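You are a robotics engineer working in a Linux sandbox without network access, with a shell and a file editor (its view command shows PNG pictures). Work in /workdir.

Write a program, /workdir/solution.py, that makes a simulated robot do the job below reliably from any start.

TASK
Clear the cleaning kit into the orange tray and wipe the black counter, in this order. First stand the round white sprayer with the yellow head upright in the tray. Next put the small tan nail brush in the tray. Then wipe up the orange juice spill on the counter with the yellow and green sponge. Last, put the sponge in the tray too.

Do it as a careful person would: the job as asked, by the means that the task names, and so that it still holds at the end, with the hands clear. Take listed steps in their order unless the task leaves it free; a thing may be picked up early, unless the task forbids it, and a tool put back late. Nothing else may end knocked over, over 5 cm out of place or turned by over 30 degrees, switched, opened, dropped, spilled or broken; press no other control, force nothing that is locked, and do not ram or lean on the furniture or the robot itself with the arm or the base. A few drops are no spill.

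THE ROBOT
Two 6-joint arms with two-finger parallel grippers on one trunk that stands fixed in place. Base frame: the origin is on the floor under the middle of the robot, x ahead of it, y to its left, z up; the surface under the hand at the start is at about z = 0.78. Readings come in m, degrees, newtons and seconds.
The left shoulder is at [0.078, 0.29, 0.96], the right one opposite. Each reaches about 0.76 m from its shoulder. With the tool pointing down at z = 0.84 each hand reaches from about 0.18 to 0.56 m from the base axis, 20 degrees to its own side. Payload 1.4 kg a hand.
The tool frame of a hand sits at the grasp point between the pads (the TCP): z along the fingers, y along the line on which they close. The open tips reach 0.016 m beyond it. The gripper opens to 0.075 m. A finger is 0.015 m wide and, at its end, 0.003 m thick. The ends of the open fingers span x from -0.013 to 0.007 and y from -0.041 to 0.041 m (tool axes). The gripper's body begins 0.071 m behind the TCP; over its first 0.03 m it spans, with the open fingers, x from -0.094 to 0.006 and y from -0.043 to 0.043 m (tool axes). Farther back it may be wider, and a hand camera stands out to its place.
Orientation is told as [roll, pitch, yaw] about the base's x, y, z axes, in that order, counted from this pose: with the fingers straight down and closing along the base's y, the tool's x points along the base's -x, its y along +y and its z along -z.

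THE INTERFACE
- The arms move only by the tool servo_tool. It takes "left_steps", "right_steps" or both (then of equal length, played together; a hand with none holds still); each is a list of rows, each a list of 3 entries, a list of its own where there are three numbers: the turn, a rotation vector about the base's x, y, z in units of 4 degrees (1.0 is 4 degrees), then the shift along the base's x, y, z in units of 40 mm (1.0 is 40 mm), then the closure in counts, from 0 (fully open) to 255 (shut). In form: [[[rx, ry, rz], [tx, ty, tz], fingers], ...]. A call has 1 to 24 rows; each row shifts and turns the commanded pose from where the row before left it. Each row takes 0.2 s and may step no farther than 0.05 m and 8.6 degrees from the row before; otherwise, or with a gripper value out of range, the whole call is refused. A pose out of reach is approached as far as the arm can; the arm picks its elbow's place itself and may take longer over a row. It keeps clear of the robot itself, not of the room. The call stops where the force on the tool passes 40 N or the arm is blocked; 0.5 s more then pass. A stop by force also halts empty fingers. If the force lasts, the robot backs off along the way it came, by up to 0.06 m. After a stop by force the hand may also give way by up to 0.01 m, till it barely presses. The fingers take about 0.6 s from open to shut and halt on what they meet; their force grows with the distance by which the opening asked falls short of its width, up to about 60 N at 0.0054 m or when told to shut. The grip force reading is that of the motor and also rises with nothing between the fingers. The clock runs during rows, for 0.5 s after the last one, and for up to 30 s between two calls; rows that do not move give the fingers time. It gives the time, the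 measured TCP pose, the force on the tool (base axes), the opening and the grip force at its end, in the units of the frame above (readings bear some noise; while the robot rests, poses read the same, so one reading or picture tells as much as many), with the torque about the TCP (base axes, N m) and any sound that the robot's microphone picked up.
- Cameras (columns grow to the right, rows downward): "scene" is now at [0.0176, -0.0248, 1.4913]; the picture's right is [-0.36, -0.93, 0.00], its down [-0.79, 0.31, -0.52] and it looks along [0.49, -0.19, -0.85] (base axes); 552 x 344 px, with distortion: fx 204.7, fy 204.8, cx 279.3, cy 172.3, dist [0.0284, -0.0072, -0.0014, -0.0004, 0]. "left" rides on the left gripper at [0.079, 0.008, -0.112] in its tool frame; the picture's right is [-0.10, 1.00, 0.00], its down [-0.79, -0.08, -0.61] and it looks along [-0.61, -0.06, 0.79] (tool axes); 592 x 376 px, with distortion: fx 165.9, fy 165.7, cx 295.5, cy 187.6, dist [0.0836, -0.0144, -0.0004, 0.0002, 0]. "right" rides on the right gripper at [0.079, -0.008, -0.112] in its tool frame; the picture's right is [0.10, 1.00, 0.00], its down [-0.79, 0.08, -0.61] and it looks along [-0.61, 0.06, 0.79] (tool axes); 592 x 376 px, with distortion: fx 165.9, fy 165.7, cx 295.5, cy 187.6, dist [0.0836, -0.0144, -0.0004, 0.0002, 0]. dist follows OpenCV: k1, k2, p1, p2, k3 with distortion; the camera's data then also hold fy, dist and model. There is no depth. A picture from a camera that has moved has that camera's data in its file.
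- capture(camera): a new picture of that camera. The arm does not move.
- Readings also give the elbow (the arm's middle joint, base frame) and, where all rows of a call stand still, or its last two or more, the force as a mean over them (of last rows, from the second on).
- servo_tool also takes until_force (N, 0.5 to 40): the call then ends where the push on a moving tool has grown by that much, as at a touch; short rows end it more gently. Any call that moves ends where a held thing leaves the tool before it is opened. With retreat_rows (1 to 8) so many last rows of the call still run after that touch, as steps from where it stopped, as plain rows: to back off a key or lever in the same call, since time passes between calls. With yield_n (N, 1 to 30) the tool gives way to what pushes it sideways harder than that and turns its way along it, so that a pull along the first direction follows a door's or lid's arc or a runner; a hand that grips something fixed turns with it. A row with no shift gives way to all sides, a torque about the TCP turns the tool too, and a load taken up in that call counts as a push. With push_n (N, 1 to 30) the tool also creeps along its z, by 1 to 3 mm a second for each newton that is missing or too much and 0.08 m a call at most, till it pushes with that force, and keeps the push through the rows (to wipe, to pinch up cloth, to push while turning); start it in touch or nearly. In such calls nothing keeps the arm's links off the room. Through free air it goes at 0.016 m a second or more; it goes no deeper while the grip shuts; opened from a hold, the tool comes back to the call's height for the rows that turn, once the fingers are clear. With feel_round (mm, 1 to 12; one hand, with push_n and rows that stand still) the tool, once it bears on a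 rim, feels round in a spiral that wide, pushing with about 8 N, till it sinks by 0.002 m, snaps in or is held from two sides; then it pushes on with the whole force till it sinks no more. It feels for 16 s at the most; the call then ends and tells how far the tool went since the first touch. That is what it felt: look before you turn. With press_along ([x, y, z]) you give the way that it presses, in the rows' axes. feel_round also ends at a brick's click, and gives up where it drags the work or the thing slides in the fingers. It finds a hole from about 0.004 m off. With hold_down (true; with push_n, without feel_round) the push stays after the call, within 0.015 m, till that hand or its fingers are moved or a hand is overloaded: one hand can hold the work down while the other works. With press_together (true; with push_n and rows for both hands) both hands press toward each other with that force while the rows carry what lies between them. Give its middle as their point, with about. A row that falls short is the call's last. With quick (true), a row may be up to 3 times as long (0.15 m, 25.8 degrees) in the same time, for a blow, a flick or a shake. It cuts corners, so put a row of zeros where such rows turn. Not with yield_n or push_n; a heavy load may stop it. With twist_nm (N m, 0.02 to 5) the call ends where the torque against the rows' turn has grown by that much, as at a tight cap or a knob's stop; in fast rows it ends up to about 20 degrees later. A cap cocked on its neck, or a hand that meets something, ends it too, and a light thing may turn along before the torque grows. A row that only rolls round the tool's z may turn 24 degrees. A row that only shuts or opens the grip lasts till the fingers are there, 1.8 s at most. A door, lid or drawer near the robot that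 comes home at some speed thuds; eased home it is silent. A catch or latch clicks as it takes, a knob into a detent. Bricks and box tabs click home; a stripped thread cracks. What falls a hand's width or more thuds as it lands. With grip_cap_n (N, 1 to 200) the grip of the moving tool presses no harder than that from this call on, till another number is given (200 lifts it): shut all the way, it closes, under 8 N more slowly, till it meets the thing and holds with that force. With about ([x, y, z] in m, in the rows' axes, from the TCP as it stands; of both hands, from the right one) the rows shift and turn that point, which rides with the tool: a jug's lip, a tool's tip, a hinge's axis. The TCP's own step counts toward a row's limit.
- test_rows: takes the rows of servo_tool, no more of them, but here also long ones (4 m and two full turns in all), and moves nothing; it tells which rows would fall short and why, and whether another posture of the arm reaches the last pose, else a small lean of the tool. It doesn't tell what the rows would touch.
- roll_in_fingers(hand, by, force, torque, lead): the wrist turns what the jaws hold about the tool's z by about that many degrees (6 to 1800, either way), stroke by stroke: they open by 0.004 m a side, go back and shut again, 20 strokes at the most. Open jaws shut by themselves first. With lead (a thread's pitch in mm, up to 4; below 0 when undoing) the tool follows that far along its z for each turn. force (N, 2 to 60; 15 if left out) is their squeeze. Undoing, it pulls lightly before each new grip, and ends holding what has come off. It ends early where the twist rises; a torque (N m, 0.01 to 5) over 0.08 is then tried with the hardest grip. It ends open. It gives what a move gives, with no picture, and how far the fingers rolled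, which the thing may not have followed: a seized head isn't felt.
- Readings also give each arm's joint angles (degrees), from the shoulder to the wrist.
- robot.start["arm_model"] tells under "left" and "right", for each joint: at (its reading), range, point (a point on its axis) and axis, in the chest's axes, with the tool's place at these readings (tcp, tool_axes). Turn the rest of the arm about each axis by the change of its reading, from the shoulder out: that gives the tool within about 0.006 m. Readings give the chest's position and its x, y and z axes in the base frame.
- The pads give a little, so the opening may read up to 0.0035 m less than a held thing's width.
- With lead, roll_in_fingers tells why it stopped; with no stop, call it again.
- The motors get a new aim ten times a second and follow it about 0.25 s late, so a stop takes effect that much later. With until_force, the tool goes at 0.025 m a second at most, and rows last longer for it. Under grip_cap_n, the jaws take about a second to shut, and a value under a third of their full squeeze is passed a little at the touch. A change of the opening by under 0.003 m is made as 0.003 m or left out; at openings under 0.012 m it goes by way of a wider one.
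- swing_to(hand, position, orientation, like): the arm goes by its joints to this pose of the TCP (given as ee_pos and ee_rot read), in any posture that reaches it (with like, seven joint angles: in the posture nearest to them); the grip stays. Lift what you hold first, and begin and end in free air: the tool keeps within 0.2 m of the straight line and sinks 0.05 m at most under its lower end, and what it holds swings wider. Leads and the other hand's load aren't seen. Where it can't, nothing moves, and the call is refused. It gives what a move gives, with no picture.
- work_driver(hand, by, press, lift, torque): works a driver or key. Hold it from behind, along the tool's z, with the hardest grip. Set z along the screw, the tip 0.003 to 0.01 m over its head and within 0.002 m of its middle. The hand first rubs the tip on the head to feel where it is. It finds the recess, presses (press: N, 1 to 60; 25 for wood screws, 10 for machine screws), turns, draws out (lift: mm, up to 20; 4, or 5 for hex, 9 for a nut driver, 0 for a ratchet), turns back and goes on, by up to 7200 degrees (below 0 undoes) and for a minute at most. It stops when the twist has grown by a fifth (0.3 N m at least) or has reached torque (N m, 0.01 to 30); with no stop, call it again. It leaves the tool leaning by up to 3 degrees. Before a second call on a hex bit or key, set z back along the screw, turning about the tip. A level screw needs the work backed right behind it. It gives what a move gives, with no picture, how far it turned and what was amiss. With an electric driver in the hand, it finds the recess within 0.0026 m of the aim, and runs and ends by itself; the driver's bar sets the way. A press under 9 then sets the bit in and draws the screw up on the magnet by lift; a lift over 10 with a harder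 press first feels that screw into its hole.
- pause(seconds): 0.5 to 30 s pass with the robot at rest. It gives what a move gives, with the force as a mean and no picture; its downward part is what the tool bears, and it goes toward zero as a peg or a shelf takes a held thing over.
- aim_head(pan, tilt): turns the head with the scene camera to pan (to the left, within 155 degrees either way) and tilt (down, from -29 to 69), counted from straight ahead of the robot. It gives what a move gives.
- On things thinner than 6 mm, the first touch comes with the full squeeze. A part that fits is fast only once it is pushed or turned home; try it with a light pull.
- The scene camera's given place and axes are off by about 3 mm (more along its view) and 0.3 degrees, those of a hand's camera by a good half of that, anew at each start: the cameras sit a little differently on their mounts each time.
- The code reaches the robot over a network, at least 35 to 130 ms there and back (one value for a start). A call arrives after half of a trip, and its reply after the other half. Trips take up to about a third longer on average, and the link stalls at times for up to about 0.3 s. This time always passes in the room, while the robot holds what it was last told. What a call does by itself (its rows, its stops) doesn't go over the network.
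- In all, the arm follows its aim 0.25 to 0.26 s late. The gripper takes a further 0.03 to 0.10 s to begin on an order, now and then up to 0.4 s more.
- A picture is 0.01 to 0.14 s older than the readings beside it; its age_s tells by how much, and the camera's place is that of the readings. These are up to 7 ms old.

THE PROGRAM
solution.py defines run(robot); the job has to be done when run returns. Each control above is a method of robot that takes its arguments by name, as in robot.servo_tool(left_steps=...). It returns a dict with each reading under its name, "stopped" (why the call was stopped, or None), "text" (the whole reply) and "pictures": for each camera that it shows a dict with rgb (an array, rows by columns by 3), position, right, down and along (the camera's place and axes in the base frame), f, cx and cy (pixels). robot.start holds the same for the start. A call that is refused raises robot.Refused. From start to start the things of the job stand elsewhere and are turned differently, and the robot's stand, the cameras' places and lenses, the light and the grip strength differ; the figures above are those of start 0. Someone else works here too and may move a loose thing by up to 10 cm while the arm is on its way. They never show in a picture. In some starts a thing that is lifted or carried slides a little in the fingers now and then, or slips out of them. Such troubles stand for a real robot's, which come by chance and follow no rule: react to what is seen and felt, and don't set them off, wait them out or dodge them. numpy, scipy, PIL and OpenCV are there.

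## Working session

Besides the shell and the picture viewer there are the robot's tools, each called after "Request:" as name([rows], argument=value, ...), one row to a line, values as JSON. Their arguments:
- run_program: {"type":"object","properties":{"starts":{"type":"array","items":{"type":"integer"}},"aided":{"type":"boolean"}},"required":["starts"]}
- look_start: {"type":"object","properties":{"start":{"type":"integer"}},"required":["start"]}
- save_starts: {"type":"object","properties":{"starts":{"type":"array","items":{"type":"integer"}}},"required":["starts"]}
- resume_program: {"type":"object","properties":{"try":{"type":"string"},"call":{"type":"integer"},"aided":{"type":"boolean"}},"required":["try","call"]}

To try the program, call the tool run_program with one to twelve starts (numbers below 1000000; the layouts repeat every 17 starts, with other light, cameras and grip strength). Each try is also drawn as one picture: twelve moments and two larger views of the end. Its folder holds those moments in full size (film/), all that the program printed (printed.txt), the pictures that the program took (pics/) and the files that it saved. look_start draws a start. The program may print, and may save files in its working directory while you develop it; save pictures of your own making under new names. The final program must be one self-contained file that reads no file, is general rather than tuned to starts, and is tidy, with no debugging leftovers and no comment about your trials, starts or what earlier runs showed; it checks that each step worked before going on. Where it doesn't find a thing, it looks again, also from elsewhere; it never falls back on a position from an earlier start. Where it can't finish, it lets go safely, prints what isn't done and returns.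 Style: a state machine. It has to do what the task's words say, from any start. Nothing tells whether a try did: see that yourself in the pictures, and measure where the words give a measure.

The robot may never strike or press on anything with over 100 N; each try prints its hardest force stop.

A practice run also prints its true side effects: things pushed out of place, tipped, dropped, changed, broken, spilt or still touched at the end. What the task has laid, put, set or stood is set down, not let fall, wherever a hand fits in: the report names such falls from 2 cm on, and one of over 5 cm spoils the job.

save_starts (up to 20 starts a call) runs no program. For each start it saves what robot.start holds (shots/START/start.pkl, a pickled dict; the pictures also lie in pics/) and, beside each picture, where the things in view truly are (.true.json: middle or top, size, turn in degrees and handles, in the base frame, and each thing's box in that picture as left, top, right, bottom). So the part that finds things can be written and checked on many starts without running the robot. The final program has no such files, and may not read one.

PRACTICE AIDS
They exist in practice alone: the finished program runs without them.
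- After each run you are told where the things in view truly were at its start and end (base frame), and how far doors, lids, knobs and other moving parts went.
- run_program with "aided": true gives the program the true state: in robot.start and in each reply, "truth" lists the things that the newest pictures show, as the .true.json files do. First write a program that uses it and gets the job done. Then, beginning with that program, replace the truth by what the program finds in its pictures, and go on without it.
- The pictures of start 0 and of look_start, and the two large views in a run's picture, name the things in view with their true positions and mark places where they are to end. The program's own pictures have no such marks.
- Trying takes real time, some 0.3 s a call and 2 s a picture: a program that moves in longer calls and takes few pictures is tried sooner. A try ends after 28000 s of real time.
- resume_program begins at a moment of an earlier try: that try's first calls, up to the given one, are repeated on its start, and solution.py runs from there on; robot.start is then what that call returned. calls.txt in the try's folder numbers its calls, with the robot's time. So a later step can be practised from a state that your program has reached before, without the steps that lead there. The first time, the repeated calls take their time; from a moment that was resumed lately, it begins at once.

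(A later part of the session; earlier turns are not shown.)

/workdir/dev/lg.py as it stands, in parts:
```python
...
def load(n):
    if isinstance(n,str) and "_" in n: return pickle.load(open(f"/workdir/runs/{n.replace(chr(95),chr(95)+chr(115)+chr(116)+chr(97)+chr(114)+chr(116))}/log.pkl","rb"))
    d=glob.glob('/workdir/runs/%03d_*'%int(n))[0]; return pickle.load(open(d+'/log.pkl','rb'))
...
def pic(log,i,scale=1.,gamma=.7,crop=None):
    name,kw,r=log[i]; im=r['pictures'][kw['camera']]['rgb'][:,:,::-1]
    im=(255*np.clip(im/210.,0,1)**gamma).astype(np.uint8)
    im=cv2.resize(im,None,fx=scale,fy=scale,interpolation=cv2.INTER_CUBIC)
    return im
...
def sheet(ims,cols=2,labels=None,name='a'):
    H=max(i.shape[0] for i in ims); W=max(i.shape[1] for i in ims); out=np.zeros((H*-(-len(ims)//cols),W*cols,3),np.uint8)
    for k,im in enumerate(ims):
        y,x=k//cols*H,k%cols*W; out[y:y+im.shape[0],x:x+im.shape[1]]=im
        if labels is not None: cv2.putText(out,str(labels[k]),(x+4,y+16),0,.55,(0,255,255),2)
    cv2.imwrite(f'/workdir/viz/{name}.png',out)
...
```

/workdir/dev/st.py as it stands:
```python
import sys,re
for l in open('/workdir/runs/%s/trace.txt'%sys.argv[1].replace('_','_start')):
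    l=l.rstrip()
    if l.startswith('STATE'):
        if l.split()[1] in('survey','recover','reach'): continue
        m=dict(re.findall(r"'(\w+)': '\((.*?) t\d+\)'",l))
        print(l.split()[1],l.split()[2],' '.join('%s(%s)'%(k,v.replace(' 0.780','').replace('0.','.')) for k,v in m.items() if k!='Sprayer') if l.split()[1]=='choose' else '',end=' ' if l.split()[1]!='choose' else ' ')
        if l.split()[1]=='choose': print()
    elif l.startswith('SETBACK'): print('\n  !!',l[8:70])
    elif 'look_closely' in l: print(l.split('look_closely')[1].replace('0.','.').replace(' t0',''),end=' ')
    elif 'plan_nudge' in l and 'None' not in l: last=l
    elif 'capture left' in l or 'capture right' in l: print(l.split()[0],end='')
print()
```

Request:
run_program(starts=[119005,119006,119007,119008,119009,119010,119011,119012,119013,119014,119015,119016])

```text
start 119005: the program ran to its end; ended at 386 s after 265 calls; force stops 0; side effects: nailbrush tipped; nailbrush was dropped, not set down; sponge was laid on the spill, not wiped over it; nail brush was let fall 7 cm into its place; picture: runs/046_start119005/film.png
truly, at the start (base frame, m): water sprayer middle [0.41, -0.32, 0.851], turned -90.0 degrees; tray top [0.414, -0.068, 0.784], turned -98.0 degrees; nail brush middle [0.328, 0.16, 0.797], turned -142.0 degrees; sponge middle [0.618, 0.197, 0.796]; red trigger middle [0.41, -0.281, 0.924], turned to -0.0 degrees (shut 0.0, open 20.0); yellow spray head middle [0.41, -0.304, 0.88], turned -90.0 degrees; orange tray middle [0.414, -0.068, 0.809], turned -98.0 degrees; checked cloth middle [0.628, -0.234, 0.792], its own corners [[0.675, -0.173, 0.781], [0.551, -0.145, 0.781], [0.556, -0.331, 0.781], [0.668, -0.293, 0.781]],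 52% lying open; empty soap carton middle [0.606, 0.334, 0.797], turned -104.0 degrees; red-striped cloth middle [0.665, -0.035, 0.781], its own corners [[0.554, 0.054, 0.782], [0.565, -0.139, 0.782], [0.775, -0.12, 0.781], [0.762, 0.07, 0.782]], 97% lying open; top counter drawer middle [0.504, 0.315, 0.63], slid to 0.0 (shut 0.0, open 0.42)
truly, at the end (base frame, m): water sprayer middle [0.439, -0.136, 0.855], turned -148.0 degrees; tray top [0.414, -0.068, 0.784], turned -98.0 degrees; nail brush middle [0.389, 0.252, 0.798], turned -159.0 degrees; sponge middle [0.618, 0.197, 0.796]; yellow spray head middle [0.453, -0.127, 0.884], turned -148.0 degrees; red trigger middle [0.472, -0.115, 0.928], turned to -0.0 degrees (shut 0.0, open 20.0); laundry capsule middle [0.591, 0.483, 0.794], turned 4.0 degrees; laundry capsule middle [0.589, 0.526, 0.794], turned -2.0 degrees; capsule box middle [0.62, 0.505, 0.8], turned -90.0 degrees
truly, parts that move: red trigger turns from 0 (shut) to 20 (open) degrees: -0 at the start, -0 to -0 on the way, -0 at the end; top counter drawer slides from 0 (shut) to 420 (open) mm: 0 at the start, 0 to 0 on the way, 0 at the end; bathroom cleaner trigger turns from 0 (shut) to 20 (open) degrees: -0 at the start, -0 to -0 on the way, -0 at the end
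Setback in stow: stopped in row 4 (left hand): the held thing left the tool; the commanded pose is now the measured one
Setback in reach: the nail brush is not where it was
Setback in reach: the nail brush is not where it was
Setback in reach: the nail brush is not where it was
Setback in reach: the nail brush is not where it was
Setback in reach: the nail brush is not where it was
Setback in reach: the nail brush is not where it was
Setback in set_aside: stopped in row 4 (left hand): the held thing left the tool; the commanded pose is now the measured one
Setback in reach: the nail brush is not where it was
Setback in reach: the nail brush is not where it was
Setback in grasp: the nail brush is not where it was
Setback in set_aside: stopped in row 5 (left hand): the held thing left the tool; the commanded pose is now the measured one
Setback in reach: the nail brush is not where it was
Setback in grasp: the nail brush is not where it was
Setback in reach: the nail brush is not where it was
Setback in reach: the nail brush is not where it was
Not done: put the nail brush in the tray; wipe up the juice; put the sponge in the tray

start 119006: the program ran to its end; ended at 230 s after 164 calls; force stops 0; side effects: none; picture: runs/046_start119006/film.png
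truly, at the start (base frame, m): water sprayer middle [0.41, -0.22, 0.851], turned -90.0 degrees; tray top [0.384, 0.058, 0.784], turned -83.0 degrees; nail brush middle [0.321, 0.291, 0.797], turned 177.0 degrees; sponge middle [0.574, 0.251, 0.796]; yellow spray head middle [0.41, -0.204, 0.88], turned -90.0 degrees; red trigger middle [0.41, -0.181, 0.924], turned to -0.0 degrees (shut 0.0, open 20.0); orange tray middle [0.384, 0.058, 0.809], turned -83.0 degrees; empty soap carton middle [0.606, 0.434, 0.797], turned -104.0 degrees; red-striped cloth middle [0.665, 0.065, 0.781], its own corners [[0.554, 0.154, 0.782], [0.565, -0.039, 0.782], [0.775, -0.02, 0.781], [0.762, 0.17, 0.782]], 97% lying open
truly, at the end (base frame, m): water sprayer middle [0.425, -0.002, 0.855], turned -142.0 degrees; tray top [0.384, 0.058, 0.784], turned -83.0 degrees; nail brush middle [0.346, 0.068, 0.801], turned 97.0 degrees; sponge middle [0.42, 0.107, 0.8]; empty soap carton middle [0.606, 0.434, 0.797], turned -104.0 degrees; laundry capsule middle [0.591, 0.583, 0.794], turned 4.0 degrees; laundry capsule middle [0.589, 0.626, 0.794], turned -2.0 degrees
truly, parts that move: red trigger turns from 0 (shut) to 20 (open) degrees: -0 at the start, -0 to -0 on the way, -0 at the end; bathroom cleaner trigger turns from 0 (shut) to 20 (open) degrees: -0 at the start, -0 to -0 on the way, -0 at the end; top counter drawer slides from 0 (shut) to 420 (open) mm: 0 at the start, 0 to 0 on the way, 0 at the end; middle counter drawer slides from 0 (shut) to 420 (open) mm: 0 at the start, 0 to 0 on the way, 0 at the end; left cupboard door turns from 0 (shut) to 100 (open) degrees: 0 at the start, 0 to 0 on the way, 0 at the end
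Setback in grasp: the nail brush has been moved
Done: the counter is wiped and the kit is in the tray.

start 119007: the program ran to its end; ended at 180 s after 129 calls; force stops 0; side effects: none; picture: runs/046_start119007/film.png
truly, at the start (base frame, m): water sprayer middle [0.36, -0.27, 0.851], turned -90.0 degrees; tray top [0.37, -0.03, 0.784], turned -90.0 degrees; nail brush middle [0.277, 0.25, 0.797], turned 168.0 degrees; sponge middle [0.548, 0.256, 0.796]; red trigger middle [0.36, -0.231, 0.924], turned to -0.0 degrees (shut 0.0, open 20.0); yellow spray head middle [0.36, -0.254, 0.88], turned -90.0 degrees; orange tray middle [0.37, -0.03, 0.809], turned -90.0 degrees; checked cloth middle [0.578, -0.184, 0.792], its own corners [[0.625, -0.123, 0.781], [0.501, -0.095, 0.781], [0.506, -0.281, 0.781], [0.618, -0.243, 0.781]], 52% lying open; red-striped cloth middle [0.615, 0.015, 0.781], its own corners [[0.504, 0.104, 0.782], [0.516, -0.089, 0.782], [0.725, -0.07, 0.781], [0.712, 0.12, 0.782]], 97% lying open; empty soap carton middle [0.556, 0.384, 0.797], turned -104.0 degrees
truly, at the end (base frame, m): water sprayer middle [0.407, -0.092, 0.855], turned -150.0 degrees; tray top [0.37, -0.03, 0.784], turned -90.0 degrees; nail brush middle [0.328, -0.034, 0.801], turned 91.0 degrees; sponge middle [0.406, 0.01, 0.8]; laundry capsule middle [0.541, 0.533, 0.794], turned 4.0 degrees; laundry capsule middle [0.539, 0.576, 0.794], turned -2.0 degrees; empty soap carton middle [0.556, 0.384, 0.797], turned -104.0 degrees; yellow spray head middle [0.421, -0.084, 0.884], turned -150.0 degrees; capsule box middle [0.57, 0.555, 0.8], turned -90.0 degrees; red trigger middle [0.441, -0.072, 0.928], turned to -0.0 degrees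 (shut 0.0, open 20.0); laundry capsule middle [0.601, 0.534, 0.794], turned -4.0 degrees; laundry capsule middle [0.6, 0.577, 0.794], turned 3.0 degrees
truly, parts that move: red trigger turns from 0 (shut) to 20 (open) degrees: -0 at the start, -0 to -0 on the way, -0 at the end; bathroom cleaner trigger turns from 0 (shut) to 20 (open) degrees: -0 at the start, -0 to -0 on the way, -0 at the end; top counter drawer slides from 0 (shut) to 420 (open) mm: 0 at the start, 0 to 0 on the way, 0 at the end; middle counter drawer slides from 0 (shut) to 420 (open) mm: 0 at the start, 0 to 0 on the way, 0 at the end; left cupboard door turns from 0 (shut) to 100 (open) degrees: 0 at the start, 0 to 0 on the way, 0 at the end
Setback in grasp: the nail brush has been moved
Done: the counter is wiped and the kit is in the tray.

start 119008: the program ran to its end; ended at 182 s after 125 calls; force stops 0; side effects: none; picture: runs/046_start119008/film.png
truly, at the start (base frame, m): water sprayer middle [0.36, -0.27, 0.851], turned -90.0 degrees; tray top [0.359, 0.0, 0.784], turned -84.0 degrees; nail brush middle [0.296, 0.286, 0.797], turned -122.0 degrees; sponge middle [0.595, 0.177, 0.796]; yellow spray head middle [0.36, -0.254, 0.88], turned -90.0 degrees; red trigger middle [0.36, -0.231, 0.924], turned to -0.0 degrees (shut 0.0, open 20.0); orange tray middle [0.359, 0.0, 0.809], turned -84.0 degrees; empty soap carton middle [0.556, 0.384, 0.797], turned -104.0 degrees; top counter drawer middle [0.454, 0.365, 0.63], slid to 0.0 (shut 0.0, open 0.42); bathroom cleaner trigger middle [0.743, 0.204, 1.005], turned to -0.0 degrees (shut 0.0, open 20.0); red-striped cloth middle [0.615, 0.015, 0.781], its own corners [[0.504, 0.104, 0.782],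 [0.515, -0.089, 0.782], [0.725, -0.07, 0.781], [0.712, 0.12, 0.782]], 97% lying open; laundry capsule middle [0.541, 0.533, 0.794], turned 4.0 degrees; checked cloth middle [0.578, -0.184, 0.792], its own corners [[0.625, -0.123, 0.781], [0.501, -0.095, 0.781], [0.506, -0.281, 0.781], [0.618, -0.243, 0.781]], 52% lying open
truly, at the end (base frame, m): water sprayer middle [0.399, -0.063, 0.855], turned -144.0 degrees; tray top [0.359, 0.0, 0.784], turned -84.0 degrees; nail brush middle [0.311, 0.01, 0.801], turned 96.0 degrees; sponge middle [0.387, 0.031, 0.8]; laundry capsule middle [0.541, 0.533, 0.794], turned 4.0 degrees; laundry capsule middle [0.539, 0.576, 0.794], turned -2.0 degrees; empty soap carton middle [0.556, 0.384, 0.797], turned -104.0 degrees; capsule box middle [0.57, 0.555, 0.8], turned -90.0 degrees; laundry capsule middle [0.601, 0.534, 0.794], turned -4.0 degrees; laundry capsule middle [0.6, 0.577, 0.794], turned 3.0 degrees; yellow spray head middle [0.412, -0.053, 0.884], turned -144.0 degrees
truly, parts that move: red trigger turns from 0 (shut) to 20 (open) degrees: -0 at the start, -0 to -0 on the way, -0 at the end; top counter drawer slides from 0 (shut) to 420 (open) mm: 0 at the start, 0 to 0 on the way, 0 at the end; bathroom cleaner trigger turns from 0 (shut) to 20 (open) degrees: -0 at the start, -0 to -0 on the way, -0 at the end; middle counter drawer slides from 0 (shut) to 420 (open) mm: 0 at the start, 0 to 0 on the way, 0 at the end; left cupboard door turns from 0 (shut) to 100 (open) degrees: 0 at the start, 0 to 0 on the way, 0 at the end
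Done: the counter is wiped and the kit is in the tray.

start 119009: the program ran to its end; ended at 196 s after 125 calls; force stops 0; side effects: none; picture: runs/046_start119009/film.png
truly, at the start (base frame, m): water sprayer middle [0.36, -0.22, 0.851], turned -90.0 degrees; tray top [0.367, 0.055, 0.784], turned -89.0 degrees; nail brush middle [0.291, 0.315, 0.797], turned 119.0 degrees; sponge middle [0.566, 0.27, 0.796]; red trigger middle [0.36, -0.181, 0.924], turned to -0.0 degrees (shut 0.0, open 20.0); yellow spray head middle [0.36, -0.204, 0.88], turned -90.0 degrees; orange tray middle [0.367, 0.055, 0.809], turned -89.0 degrees; empty soap carton middle [0.556, 0.434, 0.797], turned -104.0 degrees; checked cloth middle [0.578, -0.134, 0.792], its own corners [[0.625, -0.073, 0.781], [0.501, -0.045, 0.781], [0.506, -0.231, 0.781], [0.618, -0.193, 0.781]], 52% lying open; red-striped cloth middle [0.615, 0.065, 0.781], its own corners [[0.504, 0.154, 0.782], [0.515, -0.039, 0.782], [0.725, -0.02, 0.781], [0.712, 0.17, 0.782]], 97% lying open; top counter drawer middle [0.454, 0.415, 0.63], slid to 0.0 (shut 0.0, open 0.42); bathroom cleaner trigger middle [0.743, 0.254, 1.005], turned to -0.0 degrees (shut 0.0, open 20.0)
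truly, at the end (base frame, m): water sprayer middle [0.403, -0.013, 0.855], turned -134.0 degrees; tray top [0.367, 0.055, 0.784], turned -89.0 degrees; nail brush middle [0.414, 0.108, 0.801], turned 91.0 degrees; sponge middle [0.339, 0.083, 0.8]; empty soap carton middle [0.556, 0.434, 0.797], turned -104.0 degrees; laundry capsule middle [0.541, 0.583, 0.794], turned 4.0 degrees; laundry capsule middle [0.539, 0.626, 0.794], turned -2.0 degrees; capsule box middle [0.57, 0.605, 0.8], turned -90.0 degrees; laundry capsule middle [0.601, 0.584, 0.794], turned -4.0 degrees
truly, parts that move: red trigger turns from 0 (shut) to 20 (open) degrees: -0 at the start, -0 to -0 on the way, -0 at the end; top counter drawer slides from 0 (shut) to 420 (open) mm: 0 at the start, 0 to 0 on the way, 0 at the end; bathroom cleaner trigger turns from 0 (shut) to 20 (open) degrees: -0 at the start, -0 to -0 on the way, -0 at the end; middle counter drawer slides from 0 (shut) to 420 (open) mm: 0 at the start, 0 to 0 on the way, 0 at the end; left cupboard door turns from 0 (shut) to 100 (open) degrees: 0 at the start, 0 to 0 on the way, 0 at the end
Done: the counter is wiped and the kit is in the tray.

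start 119010: the program ran to its end; ended at 193 s after 147 calls; force stops 0; side effects: none; picture: runs/046_start119010/film.png
truly, at the start (base frame, m): water sprayer middle [0.46, -0.27, 0.851], turned -90.0 degrees; tray top [0.47, -0.03, 0.784], turned -90.0 degrees; nail brush middle [0.365, 0.174, 0.797], turned 106.0 degrees; sponge middle [0.707, 0.194, 0.796]; yellow spray head middle [0.46, -0.254, 0.88], turned -90.0 degrees; red trigger middle [0.46, -0.231, 0.924], turned to -0.0 degrees (shut 0.0, open 20.0); orange tray middle [0.47, -0.03, 0.809], turned -90.0 degrees
truly, at the end (base frame, m): water sprayer middle [0.504, -0.093, 0.855], turned -150.0 degrees; tray top [0.47, -0.03, 0.784], turned -90.0 degrees; nail brush middle [0.431, -0.014, 0.801], turned 105.0 degrees; sponge middle [0.499, 0.019, 0.8]
truly, parts that move: red trigger turns from 0 (shut) to 20 (open) degrees: -0 at the start, -0 to -0 on the way, -0 at the end; bathroom cleaner trigger turns from 0 (shut) to 20 (open) degrees: -0 at the start, -0 to -0 on the way, -0 at the end; top counter drawer slides from 0 (shut) to 420 (open) mm: 0 at the start, 0 to 0 on the way, 0 at the end; left cupboard door turns from 0 (shut) to 100 (open) degrees: 0 at the start, 0 to 0 on the way, 0 at the end
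Done: the counter is wiped and the kit is in the tray.

start 119011: the program ran to its end; ended at 198 s after 141 calls; force stops 0; side effects: none; picture: runs/046_start119011/film.png
truly, at the start (base frame, m): water sprayer middle [0.41, -0.27, 0.851], turned -90.0 degrees; tray top [0.42, -0.03, 0.784], turned -90.0 degrees; nail brush middle [0.329, 0.246, 0.797], turned -170.0 degrees; sponge middle [0.564, 0.175, 0.796]; yellow spray head middle [0.41, -0.254, 0.88], turned -90.0 degrees; red trigger middle [0.41, -0.231, 0.924], turned to -0.0 degrees (shut 0.0, open 20.0); orange tray middle [0.42, -0.03, 0.809], turned -90.0 degrees; empty soap carton middle [0.606, 0.384, 0.797], turned -104.0 degrees; top counter drawer middle [0.504, 0.365, 0.63], slid to 0.0 (shut 0.0, open 0.42); red-striped cloth middle [0.665, 0.015, 0.781], its own corners [[0.554, 0.104, 0.782], [0.565, -0.089, 0.782], [0.775, -0.07, 0.781], [0.762, 0.12, 0.782]], 97% lying open
truly, at the end (base frame, m): water sprayer middle [0.455, -0.093, 0.855], turned -151.0 degrees; tray top [0.42, -0.03, 0.784], turned -90.0 degrees; nail brush middle [0.376, -0.025, 0.801], turned 91.0 degrees; sponge middle [0.451, 0.012, 0.8]; yellow spray head middle [0.469, -0.085, 0.884], turned -151.0 degrees; laundry capsule middle [0.591, 0.533, 0.794], turned 4.0 degrees; laundry capsule middle [0.589, 0.576, 0.794], turned -2.0 degrees; empty soap carton middle [0.606, 0.384, 0.797], turned -104.0 degrees
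truly, parts that move: red trigger turns from 0 (shut) to 20 (open) degrees: -0 at the start, -0 to -0 on the way, -0 at the end; top counter drawer slides from 0 (shut) to 420 (open) mm: 0 at the start, 0 to 0 on the way, 0 at the end; bathroom cleaner trigger turns from 0 (shut) to 20 (open) degrees: -0 at the start, -0 to -0 on the way, -0 at the end; middle counter drawer slides from 0 (shut) to 420 (open) mm: 0 at the start, 0 to 0 on the way, 0 at the end; left cupboard door turns from 0 (shut) to 100 (open) degrees: 0 at the start, 0 to 0 on the way, 0 at the end
Setback in stow: stopped in row 6 (left hand): the held thing left the tool; the commanded pose is now the measured one
Done: the counter is wiped and the kit is in the tray.

start 119012: the program ran to its end; ended at 176 s after 119 calls; force stops 0; side effects: none; picture: runs/046_start119012/film.png
truly, at the start (base frame, m): water sprayer middle [0.41, -0.27, 0.851], turned -90.0 degrees; tray top [0.42, -0.03, 0.784], turned -90.0 degrees; nail brush middle [0.314, 0.182, 0.797], turned 68.0 degrees; sponge middle [0.585, 0.18, 0.796]; red trigger middle [0.41, -0.231, 0.924], turned to -0.0 degrees (shut 0.0, open 20.0); yellow spray head middle [0.41, -0.254, 0.88], turned -90.0 degrees; orange tray middle [0.42, -0.03, 0.809], turned -90.0 degrees; checked cloth middle [0.628, -0.184, 0.792], its own corners [[0.675, -0.123, 0.781], [0.551, -0.095, 0.781], [0.556, -0.281, 0.781], [0.668, -0.243, 0.781]], 52% lying open
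truly, at the end (base frame, m): water sprayer middle [0.456, -0.095, 0.855], turned -148.0 degrees; tray top [0.42, -0.03, 0.784], turned -90.0 degrees; nail brush middle [0.376, -0.018, 0.801], turned 90.0 degrees; sponge middle [0.452, 0.013, 0.8]; laundry capsule middle [0.591, 0.533, 0.794], turned 4.0 degrees; laundry capsule middle [0.589, 0.576, 0.794], turned -2.0 degrees; empty soap carton middle [0.606, 0.384, 0.797], turned -104.0 degrees; capsule box middle [0.62, 0.555, 0.8], turned -90.0 degrees
truly, parts that move: red trigger turns from 0 (shut) to 20 (open) degrees: -0 at the start, -0 to -0 on the way, -0 at the end; bathroom cleaner trigger turns from 0 (shut) to 20 (open) degrees: -0 at the start, -0 to -0 on the way, -0 at the end; top counter drawer slides from 0 (shut) to 420 (open) mm: 0 at the start, 0 to 0 on the way, 0 at the end; left cupboard door turns from 0 (shut) to 100 (open) degrees: 0 at the start, 0 to 0 on the way, 0 at the end
Done: the counter is wiped and the kit is in the tray.

start 119013: the program ran to its end; ended at 249 s after 162 calls; force stops 0; side effects: none; picture: runs/046_start119013/film.png
truly, at the start (base frame, m): water sprayer middle [0.46, -0.22, 0.851], turned -90.0 degrees; tray top [0.47, 0.02, 0.784], turned -90.0 degrees; nail brush middle [0.379, 0.229, 0.797], turned 27.0 degrees; sponge middle [0.619, 0.278, 0.796]; yellow spray head middle [0.46, -0.204, 0.88], turned -90.0 degrees; red trigger middle [0.46, -0.181, 0.924], turned to -0.0 degrees (shut 0.0, open 20.0); orange tray middle [0.47, 0.02, 0.809], turned -90.0 degrees
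truly, at the end (base frame, m): water sprayer middle [0.503, -0.043, 0.855], turned -149.0 degrees; tray top [0.47, 0.02, 0.784], turned -90.0 degrees; nail brush middle [0.426, 0.044, 0.801], turned -90.0 degrees; sponge middle [0.502, 0.067, 0.8]
truly, parts that move: red trigger turns from 0 (shut) to 20 (open) degrees: -0 at the start, -0 to -0 on the way, -0 at the end; bathroom cleaner trigger turns from 0 (shut) to 20 (open) degrees: -0 at the start, -0 to -0 on the way, -0 at the end; top counter drawer slides from 0 (shut) to 420 (open) mm: 0 at the start, 0 to 0 on the way, 0 at the end; left cupboard door turns from 0 (shut) to 100 (open) degrees: 0 at the start, 0 to 0 on the way, 0 at the end
Setback in grasp: the nail brush has been moved
Setback in stow: stopped in row 5 (left hand): the held thing left the tool; the commanded pose is now the measured one
Done: the counter is wiped and the kit is in the tray.

start 119014: the program ran to its end; ended at 180 s after 123 calls; force stops 0; side effects: none; picture: runs/046_start119014/film.png
truly, at the start (base frame, m): water sprayer middle [0.36, -0.27, 0.851], turned -90.0 degrees; tray top [0.349, -0.038, 0.784], turned -95.0 degrees; nail brush middle [0.265, 0.282, 0.797], turned -112.0 degrees; sponge middle [0.553, 0.2, 0.796]; orange tray middle [0.349, -0.038, 0.809], turned -95.0 degrees; red trigger middle [0.36, -0.231, 0.924], turned to -0.0 degrees (shut 0.0, open 20.0); yellow spray head middle [0.36, -0.254, 0.88], turned -90.0 degrees; checked cloth middle [0.578, -0.184, 0.792], its own corners [[0.625, -0.123, 0.781], [0.501, -0.095, 0.781], [0.506, -0.281, 0.781], [0.618, -0.243, 0.781]], 52% lying open; empty soap carton middle [0.556, 0.384, 0.797], turned -104.0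 degrees; red-striped cloth middle [0.615, 0.015, 0.781], its own corners [[0.504, 0.104, 0.782], [0.515, -0.089, 0.782], [0.725, -0.07, 0.781], [0.712, 0.12, 0.782]], 97% lying open; top counter drawer middle [0.454, 0.365, 0.63], slid to 0.0 (shut 0.0, open 0.42)
truly, at the end (base frame, m): water sprayer middle [0.382, -0.101, 0.855], turned -139.0 degrees; tray top [0.349, -0.038, 0.784], turned -95.0 degrees; nail brush middle [0.398, 0.009, 0.801], turned 101.0 degrees; sponge middle [0.328, -0.005, 0.8]; yellow spray head middle [0.395, -0.09, 0.884], turned -139.0 degrees; laundry capsule middle [0.541, 0.533, 0.794], turned 4.0 degrees; empty soap carton middle [0.556, 0.384, 0.797], turned -104.0 degrees; laundry capsule middle [0.539, 0.576, 0.794], turned -2.0 degrees; red trigger middle [0.412, -0.075, 0.928], turned to -0.0 degrees (shut 0.0, open 20.0); capsule box middle [0.57, 0.555, 0.8], turned -90.0 degrees; laundry capsule middle [0.601, 0.534, 0.794], turned -4.0 degrees; laundry capsule middle [0.6, 0.577, 0.794], turned 3.0 degrees
truly, parts that move: red trigger turns from 0 (shut) to 20 (open) degrees: -0 at the start, -0 to -0 on the way, -0 at the end; top counter drawer slides from 0 (shut) to 420 (open) mm: 0 at the start, 0 to 0 on the way, 0 at the end; bathroom cleaner trigger turns from 0 (shut) to 20 (open) degrees: -0 at the start, -0 to -0 on the way, -0 at the end; middle counter drawer slides from 0 (shut) to 420 (open) mm: 0 at the start, 0 to 0 on the way, 0 at the end; left cupboard door turns from 0 (shut) to 100 (open) degrees: 0 at the start, 0 to 0 on the way, 0 at the end
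Done: the counter is wiped and the kit is in the tray.

start 119015: the program ran to its end; ended at 183 s after 129 calls; force stops 0; side effects: none; picture: runs/046_start119015/film.png
truly, at the start (base frame, m): water sprayer middle [0.41, -0.27, 0.851], turned -90.0 degrees; tray top [0.42, -0.03, 0.784], turned -90.0 degrees; nail brush middle [0.323, 0.173, 0.797], turned -165.0 degrees; sponge middle [0.597, 0.253, 0.796]; red trigger middle [0.41, -0.231, 0.924], turned to -0.0 degrees (shut 0.0, open 20.0); yellow spray head middle [0.41, -0.254, 0.88], turned -90.0 degrees; orange tray middle [0.42, -0.03, 0.809], turned -90.0 degrees; checked cloth middle [0.628, -0.184, 0.792], its own corners [[0.675, -0.123, 0.781], [0.551, -0.095, 0.781], [0.556, -0.281, 0.781], [0.668, -0.243, 0.781]], 52% lying open; empty soap carton middle [0.606, 0.384, 0.797], turned -104.0 degrees; red-striped cloth middle [0.665, 0.015, 0.781], its own corners [[0.554, 0.104, 0.782], [0.565, -0.089, 0.782], [0.775, -0.07, 0.781], [0.762, 0.12, 0.782]], 97% lying open
truly, at the end (base frame, m): water sprayer middle [0.453, -0.095, 0.855], turned -149.0 degrees; tray top [0.42, -0.03, 0.784], turned -90.0 degrees; nail brush middle [0.373, -0.014, 0.801], turned 90.0 degrees; sponge middle [0.468, 0.022, 0.8]; laundry capsule middle [0.591, 0.533, 0.794], turned 4.0 degrees; laundry capsule middle [0.589, 0.576, 0.794], turned -2.0 degrees; yellow spray head middle [0.467, -0.086, 0.884], turned -149.0 degrees; empty soap carton middle [0.606, 0.384, 0.797], turned -104.0 degrees; capsule box middle [0.62, 0.555, 0.8], turned -90.0 degrees
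truly, parts that move: red trigger turns from 0 (shut) to 20 (open) degrees: -0 at the start, -0 to -0 on the way, -0 at the end; bathroom cleaner trigger turns from 0 (shut) to 20 (open) degrees: -0 at the start, -0 to -0 on the way, -0 at the end; top counter drawer slides from 0 (shut) to 420 (open) mm: 0 at the start, 0 to 0 on the way, 0 at the end; left cupboard door turns from 0 (shut) to 100 (open) degrees: 0 at the start, 0 to 0 on the way, 0 at the end; middle counter drawer slides from 0 (shut) to 420 (open) mm: 0 at the start, 0 to 0 on the way, 0 at the end
Done: the counter is wiped and the kit is in the tray.

start 119016: the program ran to its end; ended at 169 s after 117 calls; force stops 0; side effects: none; picture: runs/046_start119016/film.png
truly, at the start (base frame, m): water sprayer middle [0.46, -0.27, 0.851], turned -90.0 degrees; tray top [0.47, -0.03, 0.784], turned -90.0 degrees; nail brush middle [0.37, 0.178, 0.797], turned 138.0 degrees; sponge middle [0.642, 0.262, 0.796]; yellow spray head middle [0.46, -0.254, 0.88], turned -90.0 degrees; red trigger middle [0.46, -0.231, 0.924], turned to -0.0 degrees (shut 0.0, open 20.0); orange tray middle [0.47, -0.03, 0.809], turned -90.0 degrees; empty soap carton middle [0.656, 0.384, 0.797], turned -104.0 degrees
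truly, at the end (base frame, m): water sprayer middle [0.502, -0.093, 0.855], turned -149.0 degrees; tray top [0.47, -0.03, 0.784], turned -90.0 degrees; nail brush middle [0.432, -0.014, 0.801], turned 105.0 degrees; sponge middle [0.501, 0.017, 0.8]
truly, parts that move: red trigger turns from 0 (shut) to 20 (open) degrees: -0 at the start, -0 to -0 on the way, -0 at the end; bathroom cleaner trigger turns from 0 (shut) to 20 (open) degrees: -0 at the start, -0 to -0 on the way, -0 at the end; top counter drawer slides from 0 (shut) to 420 (open) mm: 0 at the start, 0 to 0 on the way, 0 at the end; left cupboard door turns from 0 (shut) to 100 (open) degrees: 0 at the start, 0 to 0 on the way, 0 at the end
Done: the counter is wiped and the kit is in the tray.
```

```bash
cd /workdir && python3 dev/st.py 046_119005 | cut -c1-330
```

```text
choose None Tray(.420 -.072 y83) Brush(.333 .158 y38) Sponge(.625 .195 y136) 
calibrate Sprayer  #7#9#11#15 Sprayer(.416 -.328 .778 y89) grasp Sprayer  #17 Sprayer(.416 -.327 .777 y90) #19 Sprayer(.416 -.326 .778 y90) #25#28stow Sprayer  #30#33#35choose Sprayer Tray(.419 -.072 y82) Brush(.333 .158 y38) Sponge(.625 .195 y136) 
calibrate Brush  #42#44#46#50 Brush(.391 .152 .777 y39) #53 Brush(.419 .152 .777 y34) #56 Brush(.419 .152 .778 y33) grasp Brush  #58 Brush(.420 .153 .776 y34) #64#67stow Brush  
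  !! stopped in row 4 (left hand): the held thing left the tool; th
choose Brush Tray(.419 -.072 y82) Brush(.441 .209 y22) Sponge(.625 .195 y136) 
#75 BrushOnSide(.443 .197 .780 y34) #78 Brush(.579 .292 .786 y49) #81
  !! the nail brush is not where it was
choose Brush Tray(.419 -.072 y82) Brush(.441 .210 y22) Sponge(.625 .195 y136) 
#88 BrushOnSide(.443 .197 .780 y34) #91 Brush(.581 .291 .784 y49) #94
  !! the nail brush is not where it was
choose Brush Tray(.419 -.072 y82) Brush(.441 .209 y-158) Sponge(.625 .195 y136) 
#101 BrushOnSide(.444 .198 .780 y34) #104 Brush(.580 .289 .786 y45) #107
  !! the nail brush is not where it was
choose Brush Tray(.419 -.072 y82) Brush(.441 .209 y22) Sponge(.625 .195 y136) 
#114 BrushOnSide(.444 .198 .780 y34) #117 Brush(.579 .289 .787 y48) #120
  !! the nail brush is not where it was
choose Brush Tray(.419 -.072 y82) Brush(.441 .209 y22) Sponge(.625 .195 y136) 
#127 BrushOnSide(.443 .197 .780 y34) #130 Brush(.583 .291 .785 y44) #133
  !! the nail brush is not where it was
choose Brush Tray(.419 -.072 y82) Brush(.441 .209 y22) Sponge(.625 .195 y136) 
#140 BrushOnSide(.443 .197 .780 y34) #143 Brush(.581 .290 .785 y46) #146
  !! the nail brush is not where it was
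choose Brush Tray(.419 -.072 y82) Brush(.441 .209 y22) Sponge(.625 .195 y136) 
#153 BrushOnSide(.443 .197 .780 y34) #156 BrushOnSide(.445 .198 .780 y34) grasp BrushOnSide  #158 BrushOnSide(.446 .197 .780 y35) #164#167set_aside BrushOnSide  
  !! stopped in row 4 (left hand): the held thing left the tool; th
choose BrushOnSide Tray(.419 -.072 y82) Brush(.437 .213 y-161) Sponge(.625 .195 y136) 
#175 BrushOnSide(.440 .200 .780 y34) #178 Brush(.582 .290 .785 y43) #181
  !! the nail brush is not where it was
choose Brush Tray(.419 -.072 y82) Brush(.436 .212 y19) Sponge(.625 .195 y136) 
#188 BrushOnSide(.441 .200 .780 y34) #191 Brush(.581 .290 .784 y45) #194
  !! the nail brush is not where it was
choose Brush Tray(.419 -.072 y82) Brush(.436 .213 y19) Sponge(.625 .195 y136) 
#201 BrushOnSide(.440 .200 .780 y34) #204 BrushOnSide(.442 .201 .780 y34) grasp BrushOnSide  #206
  !! the nail brush is not where it was
choose BrushOnSide Tray(.419 -.072 y82) Brush(.436 .213 y20) Sponge(.625 .195 y136) 
#213 BrushOnSide(.440 .200 .780 y34) #216 BrushOnSide(.442 .200 .780 y34) grasp BrushOnSide  #218 BrushOnSide(.442 .199 .780 y36) #224#227set_aside BrushOnSide  
  !! stopped in row 5 (left hand): the held thing left the tool; th
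choose BrushOnSide Tray(.419 -.072 y82) Brush(.396 .237 y-160) Sponge(.625 .195 y136) 
#235
  !! the nail brush is not where it was
choose Brush Tray(.419 -.072 y82) Brush(.396 .237 y-160) Sponge(.625 .195 y136) 
#242 BrushOnSide(.391 .242 .780 y-161) #245 BrushOnSide(.391 .243 .780 y-161) grasp BrushOnSide  #247
  !! the nail brush is not where it was
choose BrushOnSide Tray(.419 -.072 y82) Brush(.396 .237 y-159) Sponge(.625 .195 y137) 
#254
  !! the nail brush is not where it was
choose Brush Tray(.419 -.072 y82) Brush(.396 .237 y-159) Sponge(.625 .195 y136) 
#261
  !! the nail brush is not where it was
choose Brush Tray(.419 -.072 y82) Brush(.396 .237 y-159) Sponge(.625 .195 y136) 
give_up Brush  
```

View /workdir/runs/046_start119005/film.png

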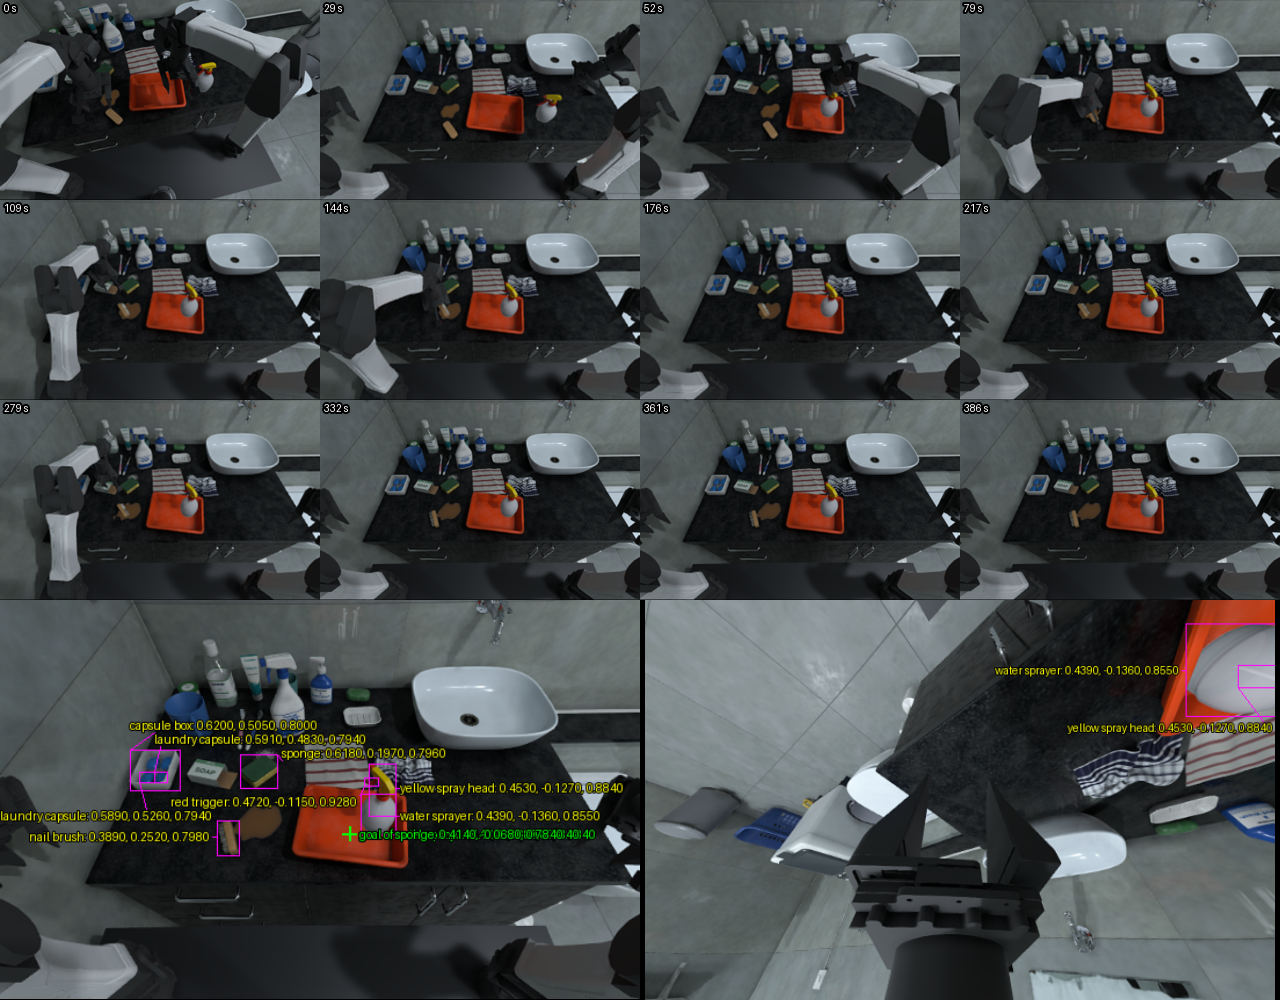

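```bash
cd /workdir/dev && python3 - <<'E'
from lg import *
log=load('046_119005')
ids=[75,78,156,158,206,235,242,247,254]
ims=[]
for i in ids:
    im=pic(log,i,1.6); ims.append(im[60:460,250:700])
sheet(ims,3,ids)
E
```

```text
(no output)
```

View /workdir/viz/a.png

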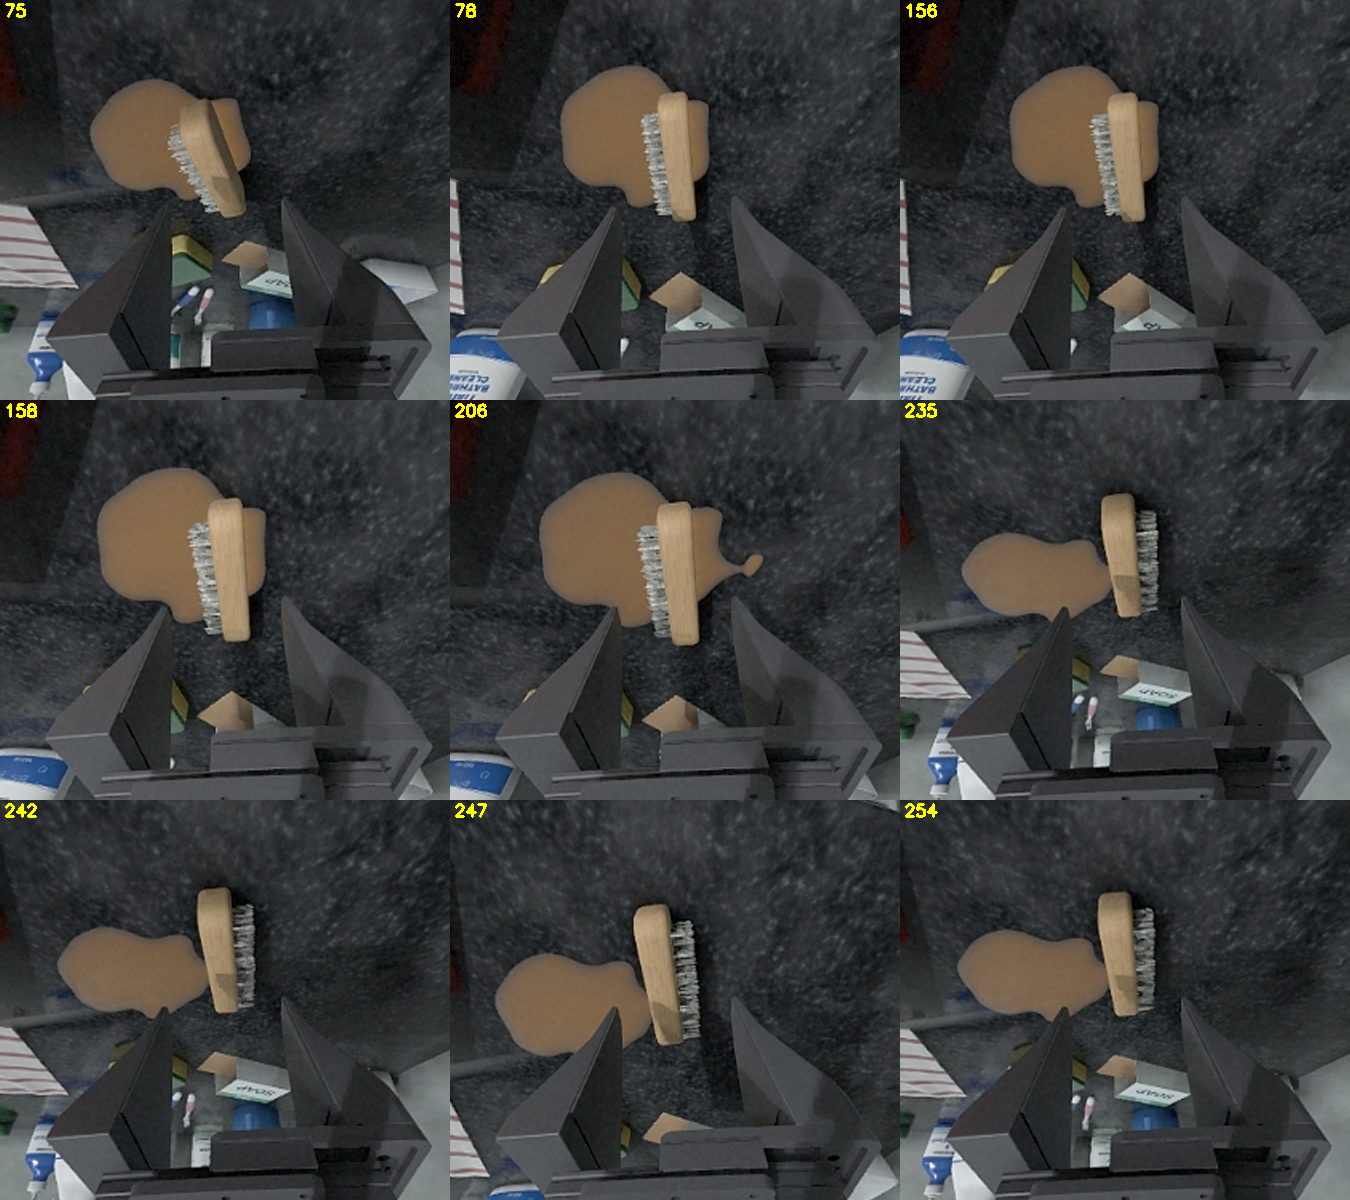

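```bash
cd /workdir/dev && python3 - <<'E'
from lg import *
log=load('046_119005')
for i in list(range(62,70))+list(range(162,170))+list(range(222,230)):
    n,kw,r=log[i]
    if n=='servo_tool': print(i,len(kw.get('left_steps',[])),r['time_s'],r['left_ee_pos'],r['left_ee_rot'],r['left_opening'],r['left_grip_force'],r['stopped'], r.get('sound') or [l for l in r['text'].splitlines() if 'sound' in l or 'hear' in l])
    else: print(i,n)
ids=[64,67,164,167,224,227]
ims=[]
for i in ids:
    if log[i][0]=='capture':
        im=pic(log,i,1.6); ims.append(im[60:560,250:700])
sheet(ims,3,ids)
E
grep -h "left the tool" ../runs/0{20,21,27,31,32,33,34,35,37,39,45,46}_*/printed.txt | wc -l; for d in ../runs/0{20,21,27,31,32,33,34,35,37,39,45,46}_*; do n=$(grep -c "left the tool\|not in the hand" $d/printed.txt); [ $n -gt 0 ] && echo $d $n $(grep  "left the tool\|not in the hand" $d/printed.txt | cut -c12-45); done
```

```text
62 1 81.3 [0.4062, 0.161, 0.8103] [-0.6, -18.4, 34.9] 0.0621 0.1 None []
63 1 82.1 [0.4112, 0.1615, 0.8048] [-1.1, -18.8, 35.0] 0.0621 0.1 None []
64 capture
65 6 84.3 [0.4115, 0.162, 0.8049] [-1.2, -18.6, 34.8] 0.0351 56.0 None []
66 4 85.7 [0.4109, 0.1621, 0.8272] [-0.9, -18.5, 34.7] 0.0351 56.2 None []
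67 capture
68 24 89.5 [0.4147, 0.159, 0.9076] [-1.4, -18.3, 32.0] 0.0 40.5 stopped in row 4 (left hand): the held thing left the tool; the commanded pose is now the measured one []
69 4 91.2 [0.4146, 0.1587, 0.9076] [-1.4, -18.3, 32.0] 0.048 0.2 None []
162 1 232.3 [0.4398, 0.2083, 0.8276] [-0.9, 1.4, 36.0] 0.0621 0.1 None []
163 1 233.1 [0.4385, 0.2067, 0.8184] [-1.2, 1.0, 35.9] 0.0621 0.0 None []
164 capture
165 6 235.1 [0.4385, 0.2067, 0.8184] [-1.2, 1.1, 35.9] 0.033 56.5 None []
166 4 236.4 [0.4377, 0.2069, 0.8403] [-0.9, 1.4, 35.9] 0.033 55.9 None []
167 capture
168 24 238.2 [0.4403, 0.2071, 0.9224] [-1.0, -0.1, 33.8] 0.0 43.4 stopped in row 4 (left hand): the held thing left the tool; the commanded pose is now the measured one []
169 4 239.7 [0.4402, 0.2073, 0.9222] [-1.0, -0.1, 33.8] 0.048 0.0 None []
222 1 319.0 [0.4345, 0.2087, 0.8277] [-1.1, -8.9, 37.4] 0.0621 0.1 None []
223 1 319.8 [0.4336, 0.2063, 0.8202] [-1.1, -8.2, 37.2] 0.0621 0.1 None []
224 capture
225 6 321.8 [0.4344, 0.2066, 0.8189] [-1.3, -8.5, 37.3] 0.033 56.1 None []
226 4 323.1 [0.4328, 0.2061, 0.8424] [-1.0, -8.2, 37.1] 0.033 55.8 None []
227 capture
228 24 325.1 [0.4386, 0.2067, 0.9193] [-0.5, -10.8, 33.7] 0.0 43.3 stopped in row 5 (left hand): the held thing left the tool; the commanded pose is now the measured one []
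229 4 326.8 [0.4387, 0.2069, 0.9193] [-0.5, -10.8, 33.8] 0.0477 0.0 None []
17
../runs/021_start11011 1 stow: stopped in row 5 (left hand)
../runs/021_start12012 1 stow: stopped in row 6 (left hand)
../runs/021_start3003 1 stow: stopped in row 5 (left hand)
../runs/027_start31009 1 stow: stopped in row 4 (right hand
../runs/031_start42004 1 set_aside: stopped in row 4 (right
../runs/032_start53003 1 grasp: stopped in row 4 (left hand
../runs/032_start53007 1 grasp: stopped in row 4 (left hand
../runs/034_start75031 1 stow: stopped in row 5 (left hand)
../runs/034_start75048 1 grasp: the sprayer is not in the h
../runs/037_start86010 1 set_aside: stopped in row 4 (right
../runs/037_start86012 1 grasp: stopped in row 4 (left hand
../runs/045_start108004 2 stow: stopped in row 22 (left hand set_aside: stopped in row 6 (left
../runs/046_start119005 3 stow: stopped in row 4 (left hand) set_aside: stopped in row 4 (left set_aside: stopped in row 5 (left
../runs/046_start119011 1 stow: stopped in row 6 (left hand)
../runs/046_start119013 1 stow: stopped in row 5 (left hand)
```

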